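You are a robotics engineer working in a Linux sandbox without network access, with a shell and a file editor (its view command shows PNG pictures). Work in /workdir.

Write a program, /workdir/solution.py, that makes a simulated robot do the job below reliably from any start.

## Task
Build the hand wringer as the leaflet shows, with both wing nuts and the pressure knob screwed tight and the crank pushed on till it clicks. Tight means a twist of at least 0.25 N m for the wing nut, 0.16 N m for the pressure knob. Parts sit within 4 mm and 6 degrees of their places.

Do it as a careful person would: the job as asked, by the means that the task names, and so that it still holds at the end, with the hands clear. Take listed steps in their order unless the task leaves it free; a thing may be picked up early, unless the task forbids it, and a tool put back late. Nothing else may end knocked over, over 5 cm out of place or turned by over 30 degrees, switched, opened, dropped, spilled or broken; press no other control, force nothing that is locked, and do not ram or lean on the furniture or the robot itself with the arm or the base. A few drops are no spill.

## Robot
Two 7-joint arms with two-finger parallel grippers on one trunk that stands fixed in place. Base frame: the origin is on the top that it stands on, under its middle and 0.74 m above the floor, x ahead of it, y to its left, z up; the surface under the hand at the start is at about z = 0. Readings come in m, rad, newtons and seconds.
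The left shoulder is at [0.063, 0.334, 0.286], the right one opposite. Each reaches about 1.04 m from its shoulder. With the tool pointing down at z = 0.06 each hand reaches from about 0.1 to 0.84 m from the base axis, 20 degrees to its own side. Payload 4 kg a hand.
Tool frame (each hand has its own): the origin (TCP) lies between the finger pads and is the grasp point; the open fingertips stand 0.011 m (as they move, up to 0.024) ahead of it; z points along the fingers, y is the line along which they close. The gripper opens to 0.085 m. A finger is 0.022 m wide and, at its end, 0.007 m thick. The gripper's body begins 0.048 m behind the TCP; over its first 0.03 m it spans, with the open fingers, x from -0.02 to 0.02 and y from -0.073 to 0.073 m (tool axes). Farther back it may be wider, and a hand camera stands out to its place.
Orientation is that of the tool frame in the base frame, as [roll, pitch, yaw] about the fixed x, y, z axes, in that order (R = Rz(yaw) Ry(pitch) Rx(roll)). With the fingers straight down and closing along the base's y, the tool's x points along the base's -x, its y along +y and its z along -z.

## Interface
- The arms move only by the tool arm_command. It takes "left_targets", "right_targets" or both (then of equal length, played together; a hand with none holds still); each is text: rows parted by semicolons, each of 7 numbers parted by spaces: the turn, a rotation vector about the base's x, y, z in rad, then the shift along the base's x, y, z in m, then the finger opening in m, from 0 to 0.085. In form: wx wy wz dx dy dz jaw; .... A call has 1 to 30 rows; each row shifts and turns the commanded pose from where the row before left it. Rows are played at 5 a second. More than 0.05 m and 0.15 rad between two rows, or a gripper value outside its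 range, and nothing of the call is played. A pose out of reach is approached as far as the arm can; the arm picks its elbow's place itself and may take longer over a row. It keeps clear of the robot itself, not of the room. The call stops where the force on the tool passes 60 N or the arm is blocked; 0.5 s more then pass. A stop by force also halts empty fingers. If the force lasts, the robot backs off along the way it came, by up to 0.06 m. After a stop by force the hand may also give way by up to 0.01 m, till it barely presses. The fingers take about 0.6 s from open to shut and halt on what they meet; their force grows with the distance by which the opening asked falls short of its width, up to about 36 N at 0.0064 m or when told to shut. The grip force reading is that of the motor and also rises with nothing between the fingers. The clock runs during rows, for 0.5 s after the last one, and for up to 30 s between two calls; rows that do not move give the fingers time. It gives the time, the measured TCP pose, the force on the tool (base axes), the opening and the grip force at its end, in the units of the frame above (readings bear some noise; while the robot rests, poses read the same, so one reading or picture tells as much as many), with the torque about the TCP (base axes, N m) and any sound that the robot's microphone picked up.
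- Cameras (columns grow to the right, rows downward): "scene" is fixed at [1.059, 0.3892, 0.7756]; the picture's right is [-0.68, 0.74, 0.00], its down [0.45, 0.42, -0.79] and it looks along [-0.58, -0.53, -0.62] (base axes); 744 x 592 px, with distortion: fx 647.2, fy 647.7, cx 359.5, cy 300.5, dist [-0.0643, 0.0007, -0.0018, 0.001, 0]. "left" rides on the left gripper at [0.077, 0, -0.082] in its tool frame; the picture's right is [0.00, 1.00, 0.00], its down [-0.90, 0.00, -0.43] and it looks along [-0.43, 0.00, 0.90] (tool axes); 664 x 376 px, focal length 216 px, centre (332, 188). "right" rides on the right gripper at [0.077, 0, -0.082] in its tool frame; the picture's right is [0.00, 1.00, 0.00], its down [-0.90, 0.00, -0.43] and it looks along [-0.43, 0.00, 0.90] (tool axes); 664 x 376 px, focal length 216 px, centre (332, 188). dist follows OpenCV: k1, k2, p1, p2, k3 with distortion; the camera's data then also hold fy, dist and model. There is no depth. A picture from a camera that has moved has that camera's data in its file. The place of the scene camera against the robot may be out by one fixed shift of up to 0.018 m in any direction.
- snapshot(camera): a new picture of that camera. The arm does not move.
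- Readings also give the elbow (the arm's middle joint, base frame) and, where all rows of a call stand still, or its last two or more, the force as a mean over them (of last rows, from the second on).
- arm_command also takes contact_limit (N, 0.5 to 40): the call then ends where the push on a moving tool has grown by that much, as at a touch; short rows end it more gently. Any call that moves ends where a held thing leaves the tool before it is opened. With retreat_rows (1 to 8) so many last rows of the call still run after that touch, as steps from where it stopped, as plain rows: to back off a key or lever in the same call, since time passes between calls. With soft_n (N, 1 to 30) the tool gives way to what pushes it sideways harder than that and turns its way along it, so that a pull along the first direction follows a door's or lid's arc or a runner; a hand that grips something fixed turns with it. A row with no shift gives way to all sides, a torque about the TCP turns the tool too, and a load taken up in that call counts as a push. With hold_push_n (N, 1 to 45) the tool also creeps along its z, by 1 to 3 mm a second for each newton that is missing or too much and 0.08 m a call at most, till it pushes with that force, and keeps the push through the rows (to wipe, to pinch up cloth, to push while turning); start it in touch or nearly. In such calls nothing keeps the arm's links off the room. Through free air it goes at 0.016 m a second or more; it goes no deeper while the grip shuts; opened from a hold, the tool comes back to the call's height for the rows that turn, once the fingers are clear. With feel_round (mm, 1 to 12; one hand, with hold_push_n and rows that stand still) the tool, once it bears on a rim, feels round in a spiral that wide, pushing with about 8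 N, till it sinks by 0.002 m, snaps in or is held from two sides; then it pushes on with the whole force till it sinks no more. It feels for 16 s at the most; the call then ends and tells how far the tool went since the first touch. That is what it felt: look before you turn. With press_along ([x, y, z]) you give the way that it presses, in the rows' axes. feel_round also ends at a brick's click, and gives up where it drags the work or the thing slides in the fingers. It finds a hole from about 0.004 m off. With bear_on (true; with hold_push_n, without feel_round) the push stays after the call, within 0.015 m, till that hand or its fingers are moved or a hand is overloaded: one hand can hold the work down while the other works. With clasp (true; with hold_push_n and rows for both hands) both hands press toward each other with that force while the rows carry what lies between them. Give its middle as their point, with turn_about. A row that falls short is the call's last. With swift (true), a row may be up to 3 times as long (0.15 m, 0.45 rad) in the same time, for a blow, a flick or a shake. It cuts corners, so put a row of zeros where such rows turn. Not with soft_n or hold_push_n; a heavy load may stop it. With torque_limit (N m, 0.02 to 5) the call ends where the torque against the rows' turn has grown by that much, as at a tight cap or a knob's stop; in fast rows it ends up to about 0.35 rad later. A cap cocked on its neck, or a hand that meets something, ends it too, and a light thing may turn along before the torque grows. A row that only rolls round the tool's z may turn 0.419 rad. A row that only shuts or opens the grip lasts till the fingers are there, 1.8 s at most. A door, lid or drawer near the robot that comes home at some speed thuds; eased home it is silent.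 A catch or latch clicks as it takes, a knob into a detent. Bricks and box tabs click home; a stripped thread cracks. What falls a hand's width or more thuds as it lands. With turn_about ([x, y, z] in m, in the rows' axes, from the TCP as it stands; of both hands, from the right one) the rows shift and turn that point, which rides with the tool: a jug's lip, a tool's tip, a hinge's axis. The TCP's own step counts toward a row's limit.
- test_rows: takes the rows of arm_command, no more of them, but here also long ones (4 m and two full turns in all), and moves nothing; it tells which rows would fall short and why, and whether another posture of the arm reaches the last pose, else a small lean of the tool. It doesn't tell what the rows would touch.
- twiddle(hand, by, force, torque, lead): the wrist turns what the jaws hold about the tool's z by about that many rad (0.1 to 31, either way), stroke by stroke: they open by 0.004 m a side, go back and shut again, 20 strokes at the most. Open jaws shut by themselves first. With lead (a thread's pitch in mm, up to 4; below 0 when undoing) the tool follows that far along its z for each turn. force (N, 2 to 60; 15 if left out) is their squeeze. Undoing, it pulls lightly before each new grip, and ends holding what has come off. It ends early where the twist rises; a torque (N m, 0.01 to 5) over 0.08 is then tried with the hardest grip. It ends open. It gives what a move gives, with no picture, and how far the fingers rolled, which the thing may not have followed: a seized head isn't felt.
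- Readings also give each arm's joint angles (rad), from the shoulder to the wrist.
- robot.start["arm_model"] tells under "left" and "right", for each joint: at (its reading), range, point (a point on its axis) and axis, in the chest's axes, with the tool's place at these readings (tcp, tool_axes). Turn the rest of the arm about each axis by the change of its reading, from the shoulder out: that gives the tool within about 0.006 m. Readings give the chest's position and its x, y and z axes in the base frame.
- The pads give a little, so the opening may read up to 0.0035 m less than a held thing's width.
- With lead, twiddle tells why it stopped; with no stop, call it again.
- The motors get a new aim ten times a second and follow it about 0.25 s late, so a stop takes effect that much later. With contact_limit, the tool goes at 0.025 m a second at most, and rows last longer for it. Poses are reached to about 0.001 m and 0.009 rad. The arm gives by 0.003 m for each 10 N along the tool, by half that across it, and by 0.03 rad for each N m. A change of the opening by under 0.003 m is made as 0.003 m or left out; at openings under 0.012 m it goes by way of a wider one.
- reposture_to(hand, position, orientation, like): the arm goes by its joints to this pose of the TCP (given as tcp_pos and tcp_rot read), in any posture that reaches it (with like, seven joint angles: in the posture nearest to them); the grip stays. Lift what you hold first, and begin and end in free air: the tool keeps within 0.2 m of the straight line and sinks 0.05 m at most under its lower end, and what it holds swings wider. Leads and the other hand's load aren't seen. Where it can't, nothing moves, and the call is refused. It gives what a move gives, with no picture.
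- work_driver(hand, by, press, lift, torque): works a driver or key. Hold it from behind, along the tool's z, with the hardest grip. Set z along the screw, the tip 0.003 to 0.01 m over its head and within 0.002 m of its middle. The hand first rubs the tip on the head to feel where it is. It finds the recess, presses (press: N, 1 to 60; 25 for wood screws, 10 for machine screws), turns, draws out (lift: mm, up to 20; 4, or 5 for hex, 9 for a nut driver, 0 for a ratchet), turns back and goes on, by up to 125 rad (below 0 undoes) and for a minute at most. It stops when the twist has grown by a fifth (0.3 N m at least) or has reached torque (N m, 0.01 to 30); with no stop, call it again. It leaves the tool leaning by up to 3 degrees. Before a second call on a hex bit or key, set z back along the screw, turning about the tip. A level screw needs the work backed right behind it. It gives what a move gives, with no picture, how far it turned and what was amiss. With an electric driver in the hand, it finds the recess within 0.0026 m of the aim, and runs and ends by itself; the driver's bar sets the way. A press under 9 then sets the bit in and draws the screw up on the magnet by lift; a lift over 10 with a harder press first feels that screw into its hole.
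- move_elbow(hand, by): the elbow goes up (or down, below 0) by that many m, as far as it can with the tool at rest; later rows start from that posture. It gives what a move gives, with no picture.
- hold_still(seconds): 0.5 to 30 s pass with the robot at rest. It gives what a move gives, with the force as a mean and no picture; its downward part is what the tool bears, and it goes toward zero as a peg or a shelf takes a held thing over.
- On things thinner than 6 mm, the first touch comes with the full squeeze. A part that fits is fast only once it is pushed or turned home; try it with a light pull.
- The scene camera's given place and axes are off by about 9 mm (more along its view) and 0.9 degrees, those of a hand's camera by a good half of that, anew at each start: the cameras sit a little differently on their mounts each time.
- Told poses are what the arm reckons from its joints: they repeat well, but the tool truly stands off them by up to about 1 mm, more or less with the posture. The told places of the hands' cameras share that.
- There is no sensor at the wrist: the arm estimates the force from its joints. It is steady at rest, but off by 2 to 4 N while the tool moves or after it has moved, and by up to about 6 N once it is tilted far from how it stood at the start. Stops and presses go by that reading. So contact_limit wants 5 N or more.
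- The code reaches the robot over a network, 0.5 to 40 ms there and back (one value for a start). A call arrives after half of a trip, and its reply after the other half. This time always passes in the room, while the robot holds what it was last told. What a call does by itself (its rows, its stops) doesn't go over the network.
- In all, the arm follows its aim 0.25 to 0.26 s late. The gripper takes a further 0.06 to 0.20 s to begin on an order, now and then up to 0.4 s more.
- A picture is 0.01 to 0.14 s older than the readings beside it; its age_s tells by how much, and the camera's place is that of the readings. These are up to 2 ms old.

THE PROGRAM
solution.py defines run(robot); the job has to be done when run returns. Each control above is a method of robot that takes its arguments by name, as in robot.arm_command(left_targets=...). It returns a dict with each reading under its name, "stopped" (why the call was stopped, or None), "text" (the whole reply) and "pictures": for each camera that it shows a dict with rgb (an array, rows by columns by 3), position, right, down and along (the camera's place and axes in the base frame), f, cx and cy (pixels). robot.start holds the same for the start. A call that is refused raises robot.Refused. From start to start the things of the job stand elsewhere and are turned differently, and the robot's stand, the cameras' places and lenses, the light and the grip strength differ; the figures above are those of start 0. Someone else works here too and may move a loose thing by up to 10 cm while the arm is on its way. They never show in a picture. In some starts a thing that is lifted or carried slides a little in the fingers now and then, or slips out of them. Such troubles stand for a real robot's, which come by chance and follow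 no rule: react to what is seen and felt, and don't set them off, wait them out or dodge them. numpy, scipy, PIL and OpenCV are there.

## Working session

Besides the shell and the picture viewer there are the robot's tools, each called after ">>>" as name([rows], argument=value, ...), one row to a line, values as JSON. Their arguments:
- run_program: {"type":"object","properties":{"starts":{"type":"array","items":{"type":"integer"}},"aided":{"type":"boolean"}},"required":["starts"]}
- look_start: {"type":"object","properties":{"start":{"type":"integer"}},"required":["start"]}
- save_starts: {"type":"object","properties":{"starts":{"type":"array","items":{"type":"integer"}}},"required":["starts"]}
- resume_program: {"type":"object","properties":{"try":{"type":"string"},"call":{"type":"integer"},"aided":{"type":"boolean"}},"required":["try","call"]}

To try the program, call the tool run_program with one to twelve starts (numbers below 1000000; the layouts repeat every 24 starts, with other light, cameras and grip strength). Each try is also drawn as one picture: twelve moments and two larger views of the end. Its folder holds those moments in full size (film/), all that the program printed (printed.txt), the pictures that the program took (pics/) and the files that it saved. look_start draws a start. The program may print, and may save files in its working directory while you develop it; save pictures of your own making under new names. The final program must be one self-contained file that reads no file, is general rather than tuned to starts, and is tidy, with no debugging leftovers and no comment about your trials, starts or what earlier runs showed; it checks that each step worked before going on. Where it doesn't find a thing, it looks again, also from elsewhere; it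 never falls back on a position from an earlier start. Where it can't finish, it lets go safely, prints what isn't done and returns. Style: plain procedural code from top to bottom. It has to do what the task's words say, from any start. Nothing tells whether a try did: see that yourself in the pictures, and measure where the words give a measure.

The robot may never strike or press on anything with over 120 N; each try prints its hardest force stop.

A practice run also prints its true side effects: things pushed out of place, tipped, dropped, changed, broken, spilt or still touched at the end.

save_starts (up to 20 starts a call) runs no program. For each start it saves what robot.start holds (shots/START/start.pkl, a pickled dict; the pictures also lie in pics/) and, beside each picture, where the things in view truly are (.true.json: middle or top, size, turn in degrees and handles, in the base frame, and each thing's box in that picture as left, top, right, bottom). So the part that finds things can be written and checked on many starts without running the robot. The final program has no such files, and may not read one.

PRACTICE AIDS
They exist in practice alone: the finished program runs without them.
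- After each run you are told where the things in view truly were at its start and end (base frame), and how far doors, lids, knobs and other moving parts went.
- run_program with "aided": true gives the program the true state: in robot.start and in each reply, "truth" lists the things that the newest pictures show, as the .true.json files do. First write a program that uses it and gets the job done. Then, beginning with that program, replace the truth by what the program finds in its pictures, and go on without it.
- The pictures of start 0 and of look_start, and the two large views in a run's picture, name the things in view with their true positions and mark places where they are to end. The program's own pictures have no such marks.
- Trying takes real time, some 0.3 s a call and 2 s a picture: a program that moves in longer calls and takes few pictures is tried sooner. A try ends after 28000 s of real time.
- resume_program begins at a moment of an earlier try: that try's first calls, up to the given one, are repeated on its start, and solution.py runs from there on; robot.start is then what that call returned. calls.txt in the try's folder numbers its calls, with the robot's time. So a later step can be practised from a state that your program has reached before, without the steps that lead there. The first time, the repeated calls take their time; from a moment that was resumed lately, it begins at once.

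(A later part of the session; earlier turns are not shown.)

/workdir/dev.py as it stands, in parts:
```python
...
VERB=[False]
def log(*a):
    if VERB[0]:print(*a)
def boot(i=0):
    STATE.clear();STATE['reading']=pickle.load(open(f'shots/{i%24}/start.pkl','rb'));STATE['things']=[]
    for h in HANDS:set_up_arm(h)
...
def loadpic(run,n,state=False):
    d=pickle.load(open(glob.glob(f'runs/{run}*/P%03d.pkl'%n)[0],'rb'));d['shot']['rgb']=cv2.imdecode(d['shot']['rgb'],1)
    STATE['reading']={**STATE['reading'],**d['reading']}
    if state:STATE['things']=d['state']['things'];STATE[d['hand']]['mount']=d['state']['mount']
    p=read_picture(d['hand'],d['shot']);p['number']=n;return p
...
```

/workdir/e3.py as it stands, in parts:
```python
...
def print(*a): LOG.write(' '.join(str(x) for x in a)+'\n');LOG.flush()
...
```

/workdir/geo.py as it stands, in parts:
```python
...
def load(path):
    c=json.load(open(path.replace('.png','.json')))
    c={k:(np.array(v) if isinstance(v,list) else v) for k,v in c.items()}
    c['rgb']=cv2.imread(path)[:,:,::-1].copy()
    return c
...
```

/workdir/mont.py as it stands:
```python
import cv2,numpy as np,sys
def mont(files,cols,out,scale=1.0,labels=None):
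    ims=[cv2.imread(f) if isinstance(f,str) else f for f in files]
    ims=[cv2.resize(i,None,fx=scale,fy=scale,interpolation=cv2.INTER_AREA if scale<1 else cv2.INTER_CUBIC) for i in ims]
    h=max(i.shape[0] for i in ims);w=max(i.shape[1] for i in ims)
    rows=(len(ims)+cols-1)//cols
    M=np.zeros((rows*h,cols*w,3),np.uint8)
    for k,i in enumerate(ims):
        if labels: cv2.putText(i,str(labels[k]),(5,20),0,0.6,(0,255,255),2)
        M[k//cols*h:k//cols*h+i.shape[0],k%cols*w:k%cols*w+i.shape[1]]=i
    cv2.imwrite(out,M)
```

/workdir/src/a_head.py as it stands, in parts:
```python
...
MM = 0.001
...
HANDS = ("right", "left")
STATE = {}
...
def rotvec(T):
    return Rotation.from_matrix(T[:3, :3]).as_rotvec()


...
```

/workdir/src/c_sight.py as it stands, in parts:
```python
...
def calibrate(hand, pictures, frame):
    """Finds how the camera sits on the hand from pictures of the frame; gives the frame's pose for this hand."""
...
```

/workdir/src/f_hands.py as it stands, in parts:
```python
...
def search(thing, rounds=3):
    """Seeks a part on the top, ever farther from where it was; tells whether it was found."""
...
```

View /workdir/v/a.png

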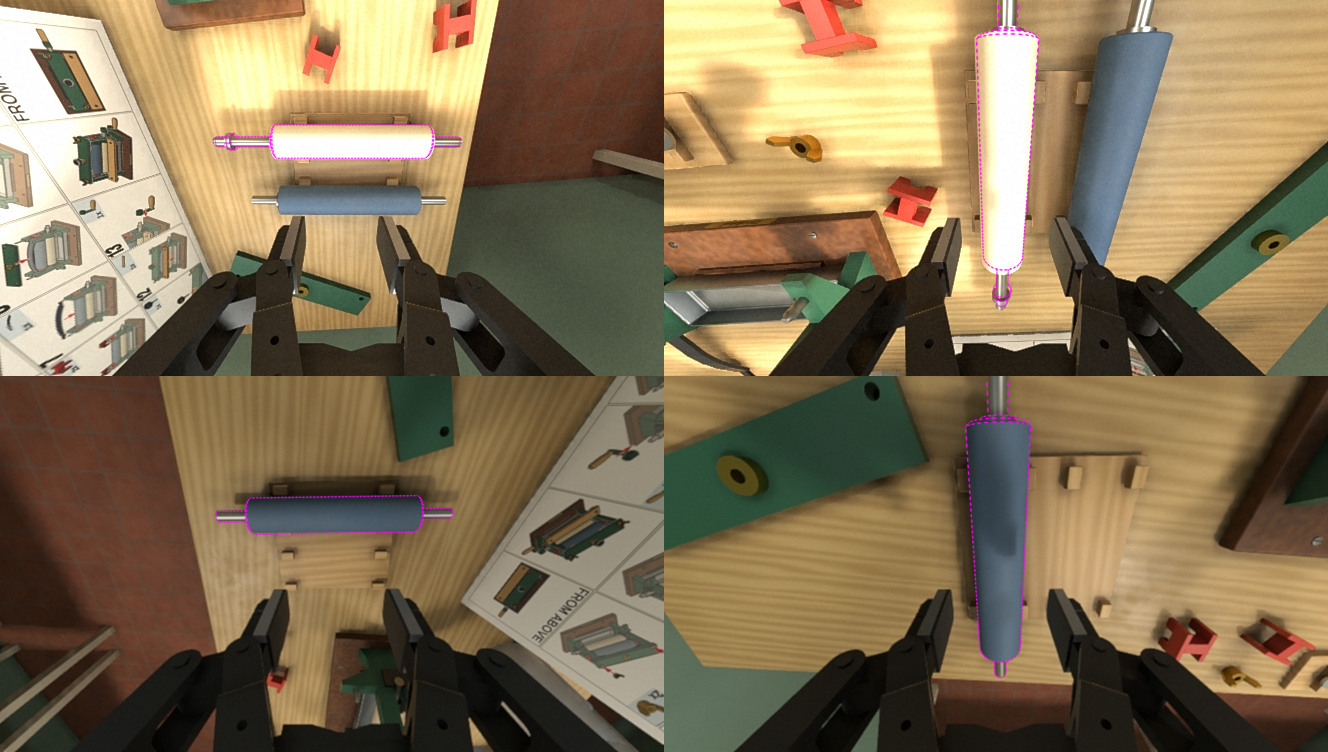

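```bash
cd /workdir && cat > errs.py <<'EOF'
import re,sys,glob,numpy as np
np.set_printoptions(precision=1,suppress=True,linewidth=200)
for d in sorted(glob.glob(f'runs/{sys.argv[1]}*')):
    L=open(d+'/log.txt').read().splitlines();E={'pick':[],'held':[],'seat':[]};last=None
    for i,l in enumerate(L):
        if 'TRUTH' in l:
            e=np.array(re.search(r'est-true \[(.*?)\]',l).group(1).split(),float)
            k='held' if L[i-1].startswith('  held') else 'seat' if i+1<len(L) and 'seated' in L[i+1] else 'pick'
            E[k].append(e)
    print(d[9:],*[f"{k} {np.mean(v,0)} sd {np.std(v,0)}" for k,v in E.items() if v])
EOF
python3 errs.py 019; cat > t10.py <<'EOF'
exec(open('dev.py').read())
for run in sys.argv[1:]:
    boot(int(run.split('start')[1]))
    L=open(f'runs/{run}/log.txt').read().splitlines()
    for hand in HANDS:
        i=[k for k,l in enumerate(L) if l.startswith('calibrated '+hand)][0]
        ns=[int(l.split()[1]) for l in L[:i] if l.startswith('picture')]
        ns=[n for n in ns if pickle.load(open(f'runs/{run}/P%03d.pkl'%n,'rb'))['hand']==hand][-4:]
        P=[loadpic(run,n) for n in ns]
        d=pickle.load(open(f'runs/{run}/P%03d.pkl'%ns[-1],'rb'));F=d['state']['things'][0]['at']
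        VERB[0]=True
        for k in range(3):
            F,sh=calibrate(hand,P,F); print('   ',run,ns,F[:3,3]/MM,STATE[hand]['mount'][:3,3]/MM,rotvec(STATE[hand]['mount'])*1000,'%.2f'%sh) if 1 else 0
            VERB[0]=False
EOF
python3 t10.py 019_start55 019_start54 019_start50 | grep -v ^calib | cut -c1-150
```

```text
start48 pick [-0.3  0.3 -0.2] sd [0.5 0.4 0.5] held [-0.4  0.2  0. ] sd [0.3 0.5 0.5] seat [-0.3  0.   0.1] sd [0.4 0.3 0.6]
start49 pick [-0.7 -1.2 -0.3] sd [0.6 0.3 0.4] held [-0.6 -1.3 -0.2] sd [0.6 0.4 0.8] seat [-0.8 -1.4 -0.1] sd [0.6 0.5 0.7]
start50 pick [ 0.9  0.1 -0. ] sd [0.3 0.4 0.3] held [ 0.8  0.5 -0.1] sd [0.5 0.5 0.7] seat [0.9 0.6 0.1] sd [0.7 0.5 0.8]
start51 pick [ 0.9 -0.9 -0.6] sd [3.6 0.5 0.5] held [-0.7 -2.9 -0.6] sd [0.3 0.2 0. ] seat [-0.9 -3.8 -0.8] sd [0. 0. 0.]
start52 pick [-0.1  0.6 -0.5] sd [0.5 0.3 0.4] held [ 0.1  0.6 -0.5] sd [0.7 0.4 0.5] seat [-0.   0.4 -0.2] sd [0.9 0.4 0.4]
start53 pick [ 0.2  0.5 -0.7] sd [0.3 0.3 0.4] held [ 0.1  0.5 -0.7] sd [0.4 0.3 0.7] seat [ 0.1  0.4 -0.4] sd [0.4 0.3 0.5]
start54 pick [-0.7  1.  -0.6] sd [0.3 0.3 0.6] held [-1.4  1.4 -1.9] sd [0.4 0.2 0.7] seat [-0.7  1.4 -1.1] sd [0.2 0.4 0.5]
start55 pick [ 0.3  0.3 -0.5] sd [0.4 0.5 0.9] held [ 0.9  0.5 -2. ] sd [1.5 0.4 0.7] seat [ 0.4  0.5 -2. ] sd [0.5 0.2 0.6]
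    019_start55 [2, 3, 4, 5] [ 275.153 -239.135   -1.61 ] [-1.174  2.937  1.954] [-2.552 -5.836 14.454] 0.68
    019_start55 [2, 3, 4, 5] [ 275.152 -239.067   -1.821] [-1.06   2.908  2.161] [-2.282 -6.557 16.274] 0.68
    019_start55 [2, 3, 4, 5] [ 275.153 -239.048   -1.848] [-1.031  2.904  2.188] [-2.247 -6.722 16.646] 0.68
    019_start55 [10, 11, 12, 13] [ 274.511 -238.679    0.58 ] [-5.538 -0.725  2.232] [5.356 0.702 6.064] 0.80
    019_start55 [10, 11, 12, 13] [ 274.51  -238.699    0.833] [-5.592 -0.616  2.026] [5.283 0.971 5.408] 0.80
    019_start55 [10, 11, 12, 13] [ 274.509 -238.703    0.869] [-5.599 -0.604  1.997] [5.26  1.007 5.316] 0.80
    019_start54 [2, 3, 4, 5] [ 324.311 -288.179   -0.802] [-5.57  -0.707 -5.459] [-8.033 -3.621 -1.284] 0.82
    019_start54 [2, 3, 4, 5] [ 324.311 -288.141   -0.855] [-5.582 -0.745 -5.416] [-8.066 -3.574 -1.317] 0.82
    019_start54 [2, 3, 4, 5] [ 324.31  -288.134   -0.862] [-5.582 -0.742 -5.41 ] [-8.045 -3.578 -1.307] 0.82
    019_start54 [10, 11, 12, 13] [ 325.202 -288.078    0.464] [-0.127  3.982  1.492] [-6.734  8.362 -2.129] 0.76
    019_start54 [10, 11, 12, 13] [ 325.212 -288.065    0.641] [-0.144  4.096  1.374] [-6.664  8.442 -2.255] 0.76
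    019_start54 [10, 11, 12, 13] [ 325.209 -288.063    0.673] [-0.137  4.114  1.342] [-6.663  8.42  -2.258] 0.76
    019_start50 [2, 3, 4, 5] [ 326.136 -289.241    0.103] [ 0.045  3.658 -3.532] [-5.326 -6.623  7.913] 0.80
    019_start50 [2, 3, 4, 5] [ 326.154 -289.199    0.129] [ 0.113  3.649 -3.567] [-5.4   -7.071  9.044] 0.80
    019_start50 [2, 3, 4, 5] [ 326.157 -289.189    0.131] [ 0.123  3.651 -3.571] [-5.4   -7.152  9.273] 0.80
    019_start50 [10, 11, 12, 13] [ 327.118 -289.181    0.191] [ 2.171  0.979 -1.306] [ -0.044   2.675 -22.799] 0.62
    019_start50 [10, 11, 12, 13] [ 327.158 -289.127    0.252] [ 2.133  1.076 -1.32 ] [  0.087   2.924 -23.532] 0.62
    019_start50 [10, 11, 12, 13] [ 327.162 -289.107    0.281] [ 2.131  1.08  -1.329] [  0.064   2.938 -23.626] 0.62
```

```bash
cd /workdir; ls; wc -l src/*.py; cat build.sh; cat src/a_head.py
```

```text
build.sh
c0.py
dev.py
e1.py
e2.py
e3.py
errs.py
exp.sh
f1.pkl
f1.py
f2.pkl
f2.py
f3.pkl
f3.py
f4.pkl
f4.py
f5.py
fit0.py
geo.py
lib0.py
m_frame.py
m_parts.py
mont.py
old_head.py
pics
runs
shots
show.sh
solution.py
src
stack.py
start0
t1.py
t10.py
t2.py
t3.py
t4.py
t5.py
t6.py
t7.py
t8.py
t9.py
tr.py
v
x0.py
x1.py
zoom.py
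   299 src/a_head.py
   284 src/b_motion.py
   352 src/c_sight.py
   251 src/d_survey.py
   258 src/e_plan.py
   451 src/f_hands.py
    40 src/y_run.py
    49 src/z_dev.py
  1984 total
#!/bin/bash
# build.sh [final | path/to/Sxx.pkl]
cd /workdir
if [ "$1" = final ]; then cat src/[a-y]_*.py | grep -v '# DEV$' | sed 's/# FINAL //' > solution.py; else cat src/*.py > solution.py; fi
if [ -f "$1" ]; then python3 -c "
import pickle;b=open('$1','rb').read();print('call',pickle.loads(b)['calls']);open('solution.py','a').write('RESUME = %r\n'%b)"; fi
python3 -c "import ast;ast.parse(open('solution.py').read())" && wc -l solution.py
"""Builds the hand wringer in the order of its leaflet.

Every part has a model made of convex pieces. The hand cameras are calibrated on the wringer's frame, parts are
found by matching their models to the pictures, and grips are chosen by checking reach and room with the same models.
Lengths are in metres, but in the tables of shapes, which are in millimetres. Poses are 4 x 4 matrices.
The wringer's own axes: x to the front (feed board), y along the rollers to the crank, z up.
"""
import functools
import itertools

import cv2
import numpy as np
from scipy.spatial import ConvexHull
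from scipy.spatial.transform import Rotation

MM = 0.001
X, Y, Z = np.eye(3)
HANDS = ("right", "left")
STATE = {}


# ---------------------------------------------------------------- poses

def unit(v):
    return np.asarray(v, float) / np.linalg.norm(v, axis=-1, keepdims=True)


def pose(place=(0, 0, 0), axes=np.eye(3)):
    T = np.eye(4)
    T[:3, :3], T[:3, 3] = axes, place
    return T


def shift(x=0.0, y=0.0, z=0.0):
    return pose((x, y, z))


def nudge(v):
    """The pose made of a shift v[:3] and a rotation vector v[3:]."""
    return pose(v[:3], cv2.Rodrigues(np.array(v[3:], float))[0])


def turn(axis, degrees):
    return nudge([0, 0, 0, *np.radians(degrees) * unit(axis)])


def turn_onto(a, b):
    """The shortest turn that brings direction a onto direction b."""
    return pose(axes=Rotation.align_vectors([b], [a])[0].as_matrix())


def about(point, motion):
    """A motion carried out about a point instead of the origin."""
    return pose(point) @ motion @ pose(-np.asarray(point))


def inv(T):
    return pose(-T[:3, :3].T @ T[:3, 3], T[:3, :3].T)


def apply(T, points):
    return np.asarray(points) @ T[:3, :3].T + T[:3, 3]


def rotvec(T):
    return Rotation.from_matrix(T[:3, :3]).as_rotvec()


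def distance(A, B):
    return np.linalg.norm(A[:3, 3] - B[:3, 3])


def angle(A, B):
    return np.degrees(np.arccos(np.clip((np.sum(A[:3, :3] * B[:3, :3]) - 1) / 2, -1, 1)))


def between(u, v):
    return np.degrees(np.arccos(np.clip(np.dot(u, v), -1, 1)))


def blend(A, B, share):
    return nudge(share * np.r_[B[:3, 3] - A[:3, 3], 0, 0, 0]) @ about(
        A[:3, 3], nudge(share * np.r_[0, 0, 0, rotvec(B @ inv(A))])) @ A


DOWN = turn(Y, 180)


# ---------------------------------------------------------------- shapes

def box(x0, x1, y0, y1, z0, z1):
    return np.array(list(itertools.product((x0, x1), (y0, y1), (z0, z1))), float)


def prism(outline, y0, y1):
    """An outline in x and z, drawn out along y."""
    return np.array([(x, y, z) for x, z in outline for y in (y0, y1)], float)


def lathe(profile, x=0.0, y=0.0, sides=20):
    """A profile of (radius, z), turned about an upright axis through x, y."""
    a = np.arange(sides) * 2 * np.pi / sides
    return np.array([(x + r * c, y + r * s, z) for r, z in profile for c, s in zip(np.cos(a), np.sin(a))])


def along_y(points):
    return points[:, [0, 2, 1]]


def make_shape(pieces, holes=(), spacing=2.0):
    """Faces and edge samples of (colour, points) pieces; holes are the (middle, normal, radius) of rims on them."""
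    planes, corners, rows = [], [], []
    for number, (_, points) in enumerate(pieces):
        hull = ConvexHull(points)
        planes.append(hull.equations[np.unique(hull.equations.round(4), axis=0, return_index=True)[1]])
        corners.append(points[hull.vertices] * MM)
        for face, neighbours in enumerate(hull.neighbors):
            for k, other in enumerate(neighbours):
                n1, n2 = hull.equations[face, :3], hull.equations[other, :3]
                if other > face and n1 @ n2 < 0.99995:
                    a, b = points[np.delete(hull.simplices[face], k)]
                    length = np.linalg.norm(b - a)
                    count = max(1, round(length / spacing))
                    rows += [(*a + (b - a) * (i + 0.5) / count, *(b - a) / length, *n1, *n2, length / count, number)
                             for i in range(count)]
    rows = np.array(rows)
    seam = np.zeros(len(rows), bool)
    for a, b in ((rows[:, 6:9], rows[:, 9:12]), (rows[:, 9:12], rows[:, 6:9])):
        onward = rows[:, :3] + 0.1 * unit(b - a * np.sum(a * b, 1, keepdims=True)) - 0.02 * a
        for number, faces in enumerate(planes):
            seam |= ((onward @ faces[:, :3].T + faces[:, 3]).max(1) < 0) & (rows[:, 13] != number)
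    rows = list(rows[~seam])
    for middle, normal, radius in holes:
        u = unit(np.cross(normal, (0.6, 0.8, 0.1)))
        v = np.cross(normal, u)
        for c, s in ((np.cos(a), np.sin(a)) for a in np.arange(16) * np.pi / 8):
            rows.append((*middle + radius * (c * u + s * v), *c * v - s * u, *normal, *normal, radius * np.pi / 8, -1))
    rows = np.array(rows)
    every = np.vstack(corners)
    return {"at": rows[:, :3] * MM, "tangent": rows[:, 3:6], "n1": rows[:, 6:9], "n2": rows[:, 9:12],
            "length": rows[:, 12] * MM, "sharp": (np.sum(rows[:, 6:9] * rows[:, 9:12], 1) < 0.85) | (rows[:, 13] < 0),
            "piece": rows[:, 13].astype(int), "planes": [faces * (1, 1, 1, MM) for faces in planes],
            "corners": corners, "colours": [colour for colour, _ in pieces], "points": every,
            "bounds": [(c.min(0), c.max(0)) for c in corners], "middle": (every.min(0) + every.max(0)) / 2,
            "radius": np.linalg.norm(np.ptp(every, axis=0)) / 2,
            "holes": [(np.array(middle) * MM, normal, radius * MM) for middle, normal, radius in holes]}


def frame_shape():
    pillar = np.vstack([box(6.8, 29, 103.1, 121.1, 55.6, 159.5), box(8.8, 27, 105.1, 119.1, 159.5, 164.7)])
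    post = [("green", prism([(-44.5, 15), (44.5, 15), (29, 55.6), (-29, 55.6)], 103.1, 121.1)),
            ("green", pillar), ("green", pillar * (-1, 1, 1)),
            ("green", prism([(29, 51.5), (75.7, 73.8), (75.7, 80.7), (29, 80.7)], 103.1, 121.1)),
            ("steel", lathe([(4, 80.7), (4, 92.4), (2.5, 95.8)], 56, 112, 12))]
    pieces = [("brown", box(-59.5, 84.5, -137.2, 137.2, 0, 15.1))]
    for side in (1, -1):
        pieces += [(colour, points * (1, side, 1)) for colour, points in post]
        pieces += [("steel", lathe([(4, 164.7), (4, 191.5), (3, 193.7)], -19 * side, 112 * side, 12)),
                   ("brown", box(30.3 * side, 34.6 * side, -70.2, 70.2, 15.1, 19.3))]
    return make_shape(pieces, spacing=3)


def bearing_shape(colour, notch_up):
    cheek = prism([(6.3, 0), (18.5, 0), (18.5, 26), (8.8, 26), (6.3, 21.7)], 9.9, 14.8)
    pieces = [box(-6.3, 6.3, -14.8, 14.8, 0, 14.5)] + [cheek * (x, y, 1) for x in (1, -1) for y in (1, -1)]
    return make_shape([(colour, p if notch_up else p * (1, 1, -1) + (0, 0, 26)) for p in pieces], spacing=1.5)


def roller_shape(colour, with_crank_end):
    pieces = [(colour, lathe([(18, -93), (20, -91), (20, 91), (18, 93)], sides=28)),
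              ("steel", lathe([(11, -95.5), (11, 95.5)])),
              ("steel", lathe([(6, -130), (6, 163 if with_crank_end else 130)]))]
    if with_crank_end:
        pieces.append(("steel", lathe([(10, 142), (10, 148)])))
    return make_shape([(c, along_y(p)) for c, p in pieces], spacing=4)


def spring_shape():
    bow = [(y, 15.6 * (1 - (y / 101) ** 2)) for y in np.linspace(-101, 101, 10)]
    pieces = [np.array([(x, y, z + up) for x in (-12, 12) for y, z in bow[i:i + 2] for up in (0, 3.8)])
              for i in range(9)]
    pieces += [box(-5.7, 5.7, 101 * side, 124 * side, 0, 3.8) for side in (1, -1)]
    return make_shape([("slate", p) for p in pieces], spacing=3)


def pan_shape():
    rim = [(x * (23.8 + 5 * np.cos(a)), y * (94.8 + 5 * np.sin(a)), z) for x in (1, -1) for y in (1, -1)
           for a in np.linspace(0, np.pi / 2, 3) for z in (0, 21.7)]
    return make_shape([("steel", np.array(rim))], spacing=3)


WING = prism([(7.5, 1.5), (9.5, 1.5), (19, 14.3), (18, 21.2), (12, 21.2), (7.1, 11.3)], -2, 2)
SHAPES = {
    "frame": frame_shape(),
    "leaflet": make_shape([("paper", prism([(0, 0), (-150, 260), (-150, 0)], -217.5, 217.5))], spacing=8),
    "roller rest": make_shape([("wood", box(-75, 75, -72, 72, 0, 16))], spacing=5),
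    "drip pan": pan_shape(),
    "lower bearing": bearing_shape("black", True),
    "upper bearing": bearing_shape("red", False),
    "lower roller": roller_shape("cream", True),
    "upper roller": roller_shape("blue", False),
    "leaf spring": spring_shape(),
    "top bar": make_shape([("green", box(-28, 28, -128, 128, 0, 12)), ("brass", lathe([(13, 12), (13, 20)]))],
                          [((-19, 112, 12), Z, 5), ((19, -112, 12), Z, 5), ((0, 0, 20), Z, 4.8)], 3),
    "washer": make_shape([("steel", lathe([(11.1, 0), (11.1, 2.5)]))], [((0, 0, 2.5), Z, 4.5)], 1.5),
    "wing nut": make_shape([("brass", lathe([(9, 0), (9, 11.3)])), ("brass", WING), ("brass", WING * (-1, 1, 1))],
                           [((0, 0, 11.3), Z, 4.2), ((0, 0, 0), -Z, 4.2)], 1.5),
    "pressure knob": make_shape([("steel", lathe([(3, 0), (4, 2), (4, 25.3)], sides=12)),
                                 ("black", lathe([(8, 25.3), (8, 35)])),
                                 ("black", lathe([(17, 35), (17, 48), (14, 50)]))], spacing=1.5),
    "feed board": make_shape([("wood", box(-22, 22, -128, 128, 0, 10.7))],
                             [((0, 112, 10.7), Z, 5), ((0, -112, 10.7), Z, 5)], 3),
    "crank": make_shape([("green", along_y(lathe([(12.5, 0), (12.5, 19), (10.5, 21)]))),
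                         ("green", box(-6.3, 6.3, 0.6, 6.8, -61.5, -10)),
                         ("wood", along_y(lathe([(6, 6.8), (9.5, 31), (9.2, 62), (5.5, 68)], 0, -55)))],
                        [((0, 0, 0), -Y, 7.5)], 1.5),
    "rack": make_shape([("wood", box(-29, 29, -89.3, 89.3, 0, 6.3)), ("wood", lathe([(11, 6.3), (11, 34.4)], 0, 58.1)),
                        ("wood", box(-21.4, 21.4, -65.9, -58.7, 6.3, 15.7)),
                        ("wood", box(-21.4, 21.4, -11.6, -4.4, 6.3, 15.7))], [((0, 58.1, 34.4), Z, 4.9)]),
}
# The ways each kind can lie: which of its own directions points down, and the turn after which it looks the same.
BEARING_RESTS = [(-Z, 180), (Z, 180), (X, 360), (Y, 360)]
RESTS = {
    "frame": [(-Z, 360)], "leaflet": [(-Z, 180)], "rack": [(-Z, 360)], "drip pan": [(-Z, 180)], "feed board": [(-Z, 180)],
    "lower bearing": BEARING_RESTS, "upper bearing": BEARING_RESTS, "washer": [(-Z, 1)],
    "lower roller": [(-Z, 360)], "upper roller": [(-Z, 180)], "top bar": [(-Z, 180)],
    "leaf spring": [(-Z, 180), (X, 360)],
    "wing nut": [(-Z, 180), (Z, 180), (unit((0, 1, 0.1)), 360)],
    "pressure knob": [(X, 360), (Z, 1), (unit((1, 0, -0.39)), 360)],
    "crank": [(X, 360), (-X, 360), (-Y, 360)],
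}
# The height at which a kind's outline is sought when it lies on the top.
LEVELS = {"frame": 0.015, "leaflet": 0.0, "rack": 0.006, "drip pan": 0.018, "feed board": 0.01, "lower bearing": 0.015,
          "upper bearing": 0.015, "washer": 0.018, "lower roller": 0.026, "upper roller": 0.026, "top bar": 0.011,
          "leaf spring": 0.012, "wing nut": 0.01, "pressure knob": 0.02, "crank": 0.013}
# The heights at which the rack and the roller rest hold their parts.
FLOORS = {"washer": 0.0157, "lower roller": 0.006, "upper roller": 0.006}


def fingertip(opening):
    """How far the fingertips stand ahead of the TCP: they swing forward as they close."""
    return np.sqrt(0.0575 ** 2 - (opening / 2 - 0.0055) ** 2) - 0.033


@functools.cache
def hand_shape(opening_mm, count):
    """So many pieces of the hand, in its tool frame: first the fingers, then the palm, the camera and the wrist."""
    half, tip = opening_mm / 2, fingertip(opening_mm * MM) / MM
    pad = box(-11, 11, half, half + 7, tip - 37.5, tip)
    back = box(-11, 11, half + 3, half + 13, tip - 39, tip - 6)
    elbow = -68 - 0.25 * opening_mm
    outer = np.vstack([box(-13.5, 13.5, half + 1, half + 22, tip - 45, tip - 38),
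                       box(-13.5, 13.5, half + 20, half + 32, tip - 56, tip - 46),
                       box(-13.5, 13.5, 52, 64 + opening_mm / 12, elbow - 10, elbow + 3)])
    inner = np.vstack([box(-19.5, 19.5, half + 1, half + 13, tip - 52, tip - 41), box(-19.5, 19.5, 6, 20, -92, -82)])
    pieces = [p * (1, side, 1) for p in (pad, back, outer, inner) for side in (1, -1)]
    pieces += [np.vstack([box(-15, 15, -20, 20, -50, -47), box(-19, 19, -42, 42, -90, -70)]),
               lathe([(34, -88), (38, -100), (38, -160)], sides=10), box(-56, -30, -20, 20, -128, -75),
               prism([(62, -86), (84, -76), (98, -105), (40, -130), (36, -115)], -22, 22),
               lathe([(47, -160), (47, -330)], sides=10), box(40, 88, -46, 46, -208, -158)]
    return make_shape([("hand", p) for p in pieces[:count]], spacing=5)


def hand_model(opening, whole=True):
    return hand_shape(round(min(max(float(opening), 0), 0.085) / MM), 14 if whole else 9)


def depth_in(shape, points, reach):
    """The least distance of the points from the shape (below zero inside it), or reach if they are all farther."""
    least = reach
    for faces, (low, high) in zip(shape["planes"], shape["bounds"]):
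        near = points[np.all((points > low - least.clip(0)) & (points < high + least.clip(0)), 1)]
        if len(near):
            least = min(least, (near @ faces[:, :3].T + faces[:, 3]).max(1).min())
    return least


def clearance(a, A, b, B, reach=0.02):
    """The room between two shapes at the poses A and B, up to reach."""
    reach = np.float64(reach)
    if np.linalg.norm(apply(A, a["middle"]) - apply(B, b["middle"])) > a["radius"] + b["radius"] + reach:
        return reach
    a_in_b = inv(B) @ A
    return depth_in(a, apply(inv(a_in_b), b["at"]), depth_in(b, apply(a_in_b, a["at"]), reach))


def hidden(shape, points, eye):
    """Which of the points the shape hides from the eye, all in the shape's frame."""
    out = np.zeros(len(points), bool)
    for faces in shape["planes"]:
        start = points @ faces[:, :3].T + faces[:, 3] + 0.05 * MM
        rate = faces[:, :3] @ eye + faces[:, 3] + 0.05 * MM - start
        crossing = -start / np.where(np.abs(rate) < 1e-12, 1e-12, rate)
        out |= np.where(rate < 0, crossing, 0).max(1).clip(0) < np.where(rate >= 0, crossing, 1).min(1).clip(None, 1)
    return out


def lowest(shape, T):
    return apply(T, shape["points"])[:, 2].min()
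```

```bash
cd /workdir; cat src/b_motion.py
```

```text
# ---------------------------------------------------------------- the arms

def order(name, **arguments):
    reply = getattr(STATE["robot"], name)(**arguments)
    if "left_tcp_pos" in reply:
        STATE["reading"] = reply
    if any(row.startswith("heard") and ("snap" in row or "click" in row) for row in reply["text"].splitlines()):
        STATE["clicked"] = True
    if "heard" in reply["text"]: log("NOTE heard key", reply.get("heard"))  # DEV
    STATE["calls"] = STATE.get("calls", 0) + 1; STATE["truth"] = reply.get("truth") or STATE.get("truth")  # DEV
    log(STATE["calls"], name, {k: v for k, v in arguments.items() if "targets" not in k and k not in ("like", "orientation", "position")}, reply.get("clock"), reply["stopped"] or "", *["NOTE " + l for l in reply["text"].splitlines() if not l.startswith(("left_", "right_", "clock", "chest", "right joints", "left joints", "stopped", "stops so far", "hardest press")) and name != "snapshot"])  # DEV
    return reply


def reading(hand, name):
    return np.array(STATE["reading"][f"{hand}_{name}"])


def tool(hand):
    """The tool's measured pose, brought into line with the places that its camera reports."""
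    return pose(reading(hand, "tcp_pos") + STATE[hand]["bias"],
                Rotation.from_euler("xyz", reading(hand, "tcp_rot")).as_matrix())


def set_up_arm(hand):
    """Reads the arm as a ball shoulder, a hinge elbow and a ball wrist."""
    start = STATE["reading"]
    model = start["arm_model"][hand]
    shoulder, elbow, wrist, tcp = np.array([*model["point"][1::2], model["tcp"]])
    links = np.array([elbow - shoulder, wrist - elbow, tcp - wrist])
    signs = np.ones(7)
    signs[::2] = np.sign(np.sum(np.vstack([Z, links]) * model["axis"][::2], 1))
    arm = STATE[hand] = {"shoulder": shoulder + start["chest position"], "lengths": np.linalg.norm(links, axis=1),
                         "signs": signs, "range": np.array(model["range"]), "flange": np.eye(3),
                         "bias": np.zeros(3), "jaw": 0.085, "held": None, "mount": np.eye(4)}
    arm["aim"] = tool(hand)
    arm["flange"] = forward(hand, model["at"])[0][:3, :3].T @ np.array(model["tool_axes"]).T


def forward(hand, joints):
    """The tool's pose at these joint angles, and the places of shoulder, elbow and wrist."""
    arm = STATE[hand]
    q = arm["signs"] * joints
    axes, places = np.eye(3), [arm["shoulder"]]
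    for angles, length in zip(q[:6].reshape(3, 2), arm["lengths"]):
        axes = axes @ Rotation.from_euler("ZY", angles).as_matrix()
        places.append(places[-1] + length * axes[:, 2])
    return pose(places[3], axes @ turn(Z, np.degrees(q[6]))[:3, :3] @ arm["flange"]), np.array(places[:3])


def aim_link(axes, direction, bend):
    """The two joint angles that point a link along direction, and the link's axes then."""
    d = np.einsum("nji,nj->ni", axes, direction)
    roll, pitch = np.arctan2(bend * d[:, 1], bend * d[:, 0]), bend * np.arccos(d[:, 2].clip(-1, 1))
    return roll, pitch, axes @ Rotation.from_euler("ZY", np.c_[roll, pitch]).as_matrix()


def postures(hand, T):
    """Joint angles that reach T with the elbow raised and the joints off their stops, each with its strain."""
    arm = STATE[hand]
    upper, fore, last = arm["lengths"]
    span = T[:3, 3] - last * T[:3, 2] - arm["shoulder"]
    far = np.linalg.norm(span)
    if not 0.265 < far < upper + fore - 0.012:
        return np.zeros((0, 7)), np.zeros(0)
    swivel, shoulder_bend, wrist_bend = np.array(list(
        itertools.product(np.radians(np.arange(-80, 81, 10)), (1, -1), (1, -1)))).T
    side = unit(np.cross(Z, span))
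    ahead = (upper ** 2 - fore ** 2 + far ** 2) / (2 * far)
    elbow = ahead * span / far + np.sqrt(upper ** 2 - ahead ** 2) * (
        np.outer(np.cos(swivel), np.cross(span / far, side)) + np.outer(np.sin(swivel), side))
    q1, q2, axes = aim_link(np.tile(np.eye(3), (len(elbow), 1, 1)), elbow / upper, shoulder_bend)
    q3, q4, axes = aim_link(axes, (span - elbow) / fore, 1)
    q5, q6, axes = aim_link(axes, np.tile(T[:3, 2], (len(elbow), 1)), wrist_bend)
    rest = np.einsum("nji,j->ni", axes, T[:3, :3] @ arm["flange"][0])
    q = np.c_[q1, q2, q3, q4, q5, q6, np.arctan2(rest[:, 1], rest[:, 0])] * arm["signs"]
    slack = np.minimum(q - arm["range"][:, 0], arm["range"][:, 1] - q)
    strain = (np.sum((0.45 - slack).clip(0) ** 2, 1) * 10 + swivel ** 2 + 0.3 * q[:, 2] ** 2 + 0.1 * q[:, 4] ** 2
              + 10 * (0.4 - np.abs(q6)).clip(0) ** 2)
    good = (slack.min(1) > 0.1) & (elbow[:, 2] > -0.02)
    return q[good], strain[good]


def posture(hand, T, near=None, pull=0.1):
    """The easiest posture that reaches T, drawn toward the joint angles near; None where there is none."""
    q, strain = postures(hand, T)
    if near is not None:
        strain = strain + pull * np.sum((q - near) ** 2, 1)
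    return q[strain.argmin()] if len(q) else None


def arm_spine(hand, joints):
    """Points along the middle of the upper arm, the forearm and the wrist."""
    T, places = forward(hand, joints)
    places = np.vstack([places, apply(T, (0, 0, -0.12))])
    return np.vstack([np.linspace(a, b, 10) for a, b in zip(places, places[1:])])


def links_clear(hand, joints, other_joints=None):
    """Whether the links keep off the top, the tall things, the trunk and, where its joints are given, the other arm."""
    spine = arm_spine(hand, joints)
    column = np.linspace(STATE[hand]["shoulder"] * (1, 1, 0), STATE[hand]["shoulder"], 8)
    trunk = [np.linspace((0, 0, 0), (0, 0, 0.9), 20), column * (1, -1, 1)]
    if other_joints is not None:
        trunk.append(arm_spine(other_hand(hand), other_joints))
    return (spine[:20, 2].min() > 0.065 and np.linalg.norm(spine[:, None] - np.vstack(trunk), axis=2).min() > 0.115
            and np.linalg.norm(spine[18:, None] - column, axis=2).min() > 0.125
            and all(depth_in(SHAPES[thing["kind"]], apply(inv(thing["at"]), spine[2:20]), np.float64(0.1)) > 0.065
                    for thing in STATE["things"] if thing["kind"] in ("frame", "leaflet")))


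def other_hand(hand):
    return HANDS[1 - HANDS.index(hand)]


def loose_things(but=()):
    """The things whose places are known and that no hand holds."""
    but = [*but, *(STATE[hand]["held"]["thing"] for hand in HANDS if STATE[hand]["held"])]
    return [thing for thing in STATE["things"] if not thing.get("lost") and not any(thing is other for other in but)]


def is_clear(shape, T, margin, things):
    """Whether a shape at T keeps the margin from all these things."""
    points = apply(T, shape["points"])
    low, high = points.min(0) - margin, points.max(0) + margin
    for thing in things:
        theirs = apply(thing["at"], SHAPES[thing["kind"]]["points"])
        if np.all(theirs.max(0) > low) and np.all(theirs.min(0) < high):
            if clearance(shape, T, SHAPES[thing["kind"]], thing["at"], margin) < margin:
                return False
    return True


def hand_and_load(hand):
    """The shapes that move with a hand, and their poses in its tool frame."""
    held = STATE[hand]["held"]
    if not held:
        return [(hand_model(STATE[hand]["jaw"]), np.eye(4))]
    return [(hand_model(held["width"]), np.eye(4)), (SHAPES[held["thing"]["kind"]], inv(held["at"]))]


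def way_clear(hand, poses, margin, floor):
    """Whether the hand and what it holds keep the margin from everything and stay above the floor at these poses."""
    things, other = loose_things(), other_hand(hand)
    return all(lowest(shape, T @ offset) > floor and is_clear(shape, T @ offset, margin, things)
               and all(clearance(shape, T @ offset, theirs, tool(other) @ B, margin) >= margin
                       for theirs, B in hand_and_load(other))
               for T in poses for shape, offset in hand_and_load(hand))


def line(A, B, step=0.02):
    count = int(max(distance(A, B) / step, angle(A, B) / 8)) + 1
    return [blend(A, B, (i + 1) / count) for i in range(count)]


def after_move(hand, reply, goal):
    """Notes where the hand is aimed now, and where what it holds has got to."""
    arm = STATE[hand]
    arrived = not reply["stopped"] and distance(tool(hand), goal) < 0.005 and angle(tool(hand), goal) < 2.5
    arm["aim"] = goal if arrived else tool(hand)
    log("   ", hand, "off", (tool(hand)[:3, 3] - goal[:3, 3]) / MM, "%.1f" % angle(tool(hand), goal), "q", reading(hand, "joint angles"), "F", reading(hand, "wrist_force"), "T", reading(hand, "ft_torque"), "w %.1f" % (reading(hand, "grip_width") / MM))  # DEV
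    for holder in HANDS:
        held = STATE[holder]["held"]
        if held:
            held["thing"]["at"] = STATE[holder]["aim"] @ inv(held["at"])
            if reading(holder, "grip_width") < held["width"] - 0.0055:
                held["thing"]["lost"], STATE[holder]["held"] = True, None
                raise RuntimeError(f"the {held['thing']['kind']} slipped out of the fingers")
    return arrived


def play(hand, count, rotation, offset, **options):
    """Turns and shifts the tool in so many equal rows; tells whether it arrived."""
    start = STATE[hand]["aim"]
    row = " ".join(f"{value:.6f}" for value in (*rotation / count, *offset / count, STATE[hand]["jaw"]))
    reply = order("arm_command", **{f"{hand}_targets": "; ".join([row] * count)}, **options)
    return after_move(hand, reply, pose(offset) @ about(start[:3, 3], nudge([0, 0, 0, *rotation])) @ start)


def glide(hand, goal, step=0.04, **options):
    """Moves the tool along a straight line; tells whether it arrived."""
    start = STATE[hand]["aim"]
    count = min(int(max(distance(start, goal) / step, angle(start, goal) / 7)) + 1, 30)
    return play(hand, count, rotvec(goal @ inv(start)), (goal - start)[:3, 3], **options)


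def roll(hand, radians, ahead=0.0, step=0.17, **options):
    """Turns the tool about the line of its fingers, slowly enough for the wrist alone to follow."""
    z = STATE[hand]["aim"][:3, 2]
    return play(hand, int(abs(radians) / step) + 1, radians * z, ahead * z, **options)


def set_jaw(hand, opening):
    STATE[hand]["jaw"] = float(np.clip(opening, 0, 0.085))
    glide(hand, STATE[hand]["aim"])
    return float(reading(hand, "grip_width"))


def swing(hand, joints, goal):
    """Moves by the joints to the posture that reaches goal, in stages; tells whether it arrived."""
    start = reading(hand, "joint angles")
    stages = int(np.abs((joints - start) * (1, 1, 1, 1, 1, 1, 0.4)).max() / 0.9) + 1
    for stage in range(1, stages + 1):
        like = start + (joints - start) * stage / stages
        T = goal if stage == stages else forward(hand, like)[0]
        try:
            reply = order("reposture_to", hand=hand, position=(T[:3, 3] - STATE[hand]["bias"]).tolist(), like=like.tolist(),
                          orientation=Rotation.from_matrix(T[:3, :3]).as_euler("xyz").tolist())
        except STATE["robot"].Refused as refusal:
            log("refused", refusal)  # DEV
            return False
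        if not after_move(hand, reply, T):
            return False
    return True


def swing_clear(hand, start, end):
    path = np.linspace(start, end, int(np.abs(end - start).max() / 0.07) + 3)[1:]
    return (all(links_clear(hand, q, reading(other_hand(hand), "joint angles")) for q in path[::2])
            and way_clear(hand, [forward(hand, q)[0] for q in path[::-1]], 0.02, STATE["floor"]))


def raised(hand, T, joints):
    """T and poses ever higher above it to which the hand has a straight way, each with its posture."""
    found = [(T, joints)]
    inward = unit((STATE[hand]["shoulder"] - T[:3, 3]) * (1, 1, 0))
    for rise in (0.05, 0.1, 0.16, 0.23, 0.3):
        for way in (Z, Z + 0.5 * inward, Z - T[:3, 2], Z - 0.5 * inward):
            up = pose(rise * way / way[2].clip(1)) @ T
            q = posture(hand, up, joints, 100)
            if q is not None and np.abs(q - joints).max() < 1.3 and way_clear(hand, line(T, up, 0.03)[1:], 0.001, 0):
                found.append((up, q))
                break
    return found


def routes(hand, goal, joints):
    """Clear routes to the goal, the shortest first: a straight rise, swings of the joints, a straight way down."""
    here = (STATE[hand]["aim"], reading(hand, "joint angles"))
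    if swing_clear(hand, here[1], joints):
        yield [here, (goal, joints)]
    pairs = sorted(itertools.product(raised(hand, *here), raised(hand, goal, joints)),
                   key=lambda pair: 2 * max(pair[0][0][2, 3], pair[1][0][2, 3]) + pair[0][0][2, 3] + pair[1][0][2, 3])
    for first, last in pairs[1:]:
        if swing_clear(hand, first[1], last[1]):
            yield [first, last]
    chance = np.random.default_rng(0)
    for _ in range(150):
        first, last = pairs[chance.integers(len(pairs))]
        q = first[1] + (last[1] - first[1]) * chance.random(7) + chance.normal((0, -0.25, 0, 0, 0, 0, 0), 0.3)
        q = q.clip(*(STATE[hand]["range"] + (0.25, -0.25)).T)
        if swing_clear(hand, first[1], q) and swing_clear(hand, q, last[1]):
            yield [first, (forward(hand, q)[0], q), last]


def travel(hand, goal, joints=None):
    """Takes the hand to goal through free air; tells whether it got there."""
    arm = STATE[hand]
    joints = posture(hand, goal, reading(hand, "joint angles")) if joints is None else joints
    for failures in range(3 * (joints is not None)):
        route = next(itertools.islice(routes(hand, goal, joints), failures, None), None)
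        if route is None:
            break
        log("route", hand, [T[:3, 3] for T, _ in route], goal[:3, 3])  # DEV
        if ((route[0][0] is arm["aim"] or glide(hand, route[0][0])) and all(swing(hand, q, T) for T, q in route[1:])
                and (route[-1][0] is goal or glide(hand, goal))):
            return True
    return False


def go(hand, goal, near=None):
    """Takes the hand to goal, in the posture nearest to the joint angles near if they are given."""
    if not travel(hand, goal, None if near is None else posture(hand, goal, near, 100)):
        raise RuntimeError(f"the {hand} hand found no way to its goal")


def park(hand):
    """Draws the hand back to its own side, out of the other's way."""
    side = np.sign(STATE[hand]["shoulder"][1])
    goal = pose(STATE[hand]["shoulder"] * (1, 1, 0) + (0.22, 0.2 * side, 0.36)) @ turn(Z, -90 * side) @ DOWN
    if distance(STATE[hand]["aim"], goal) > 0.01:
        go(hand, goal)
```

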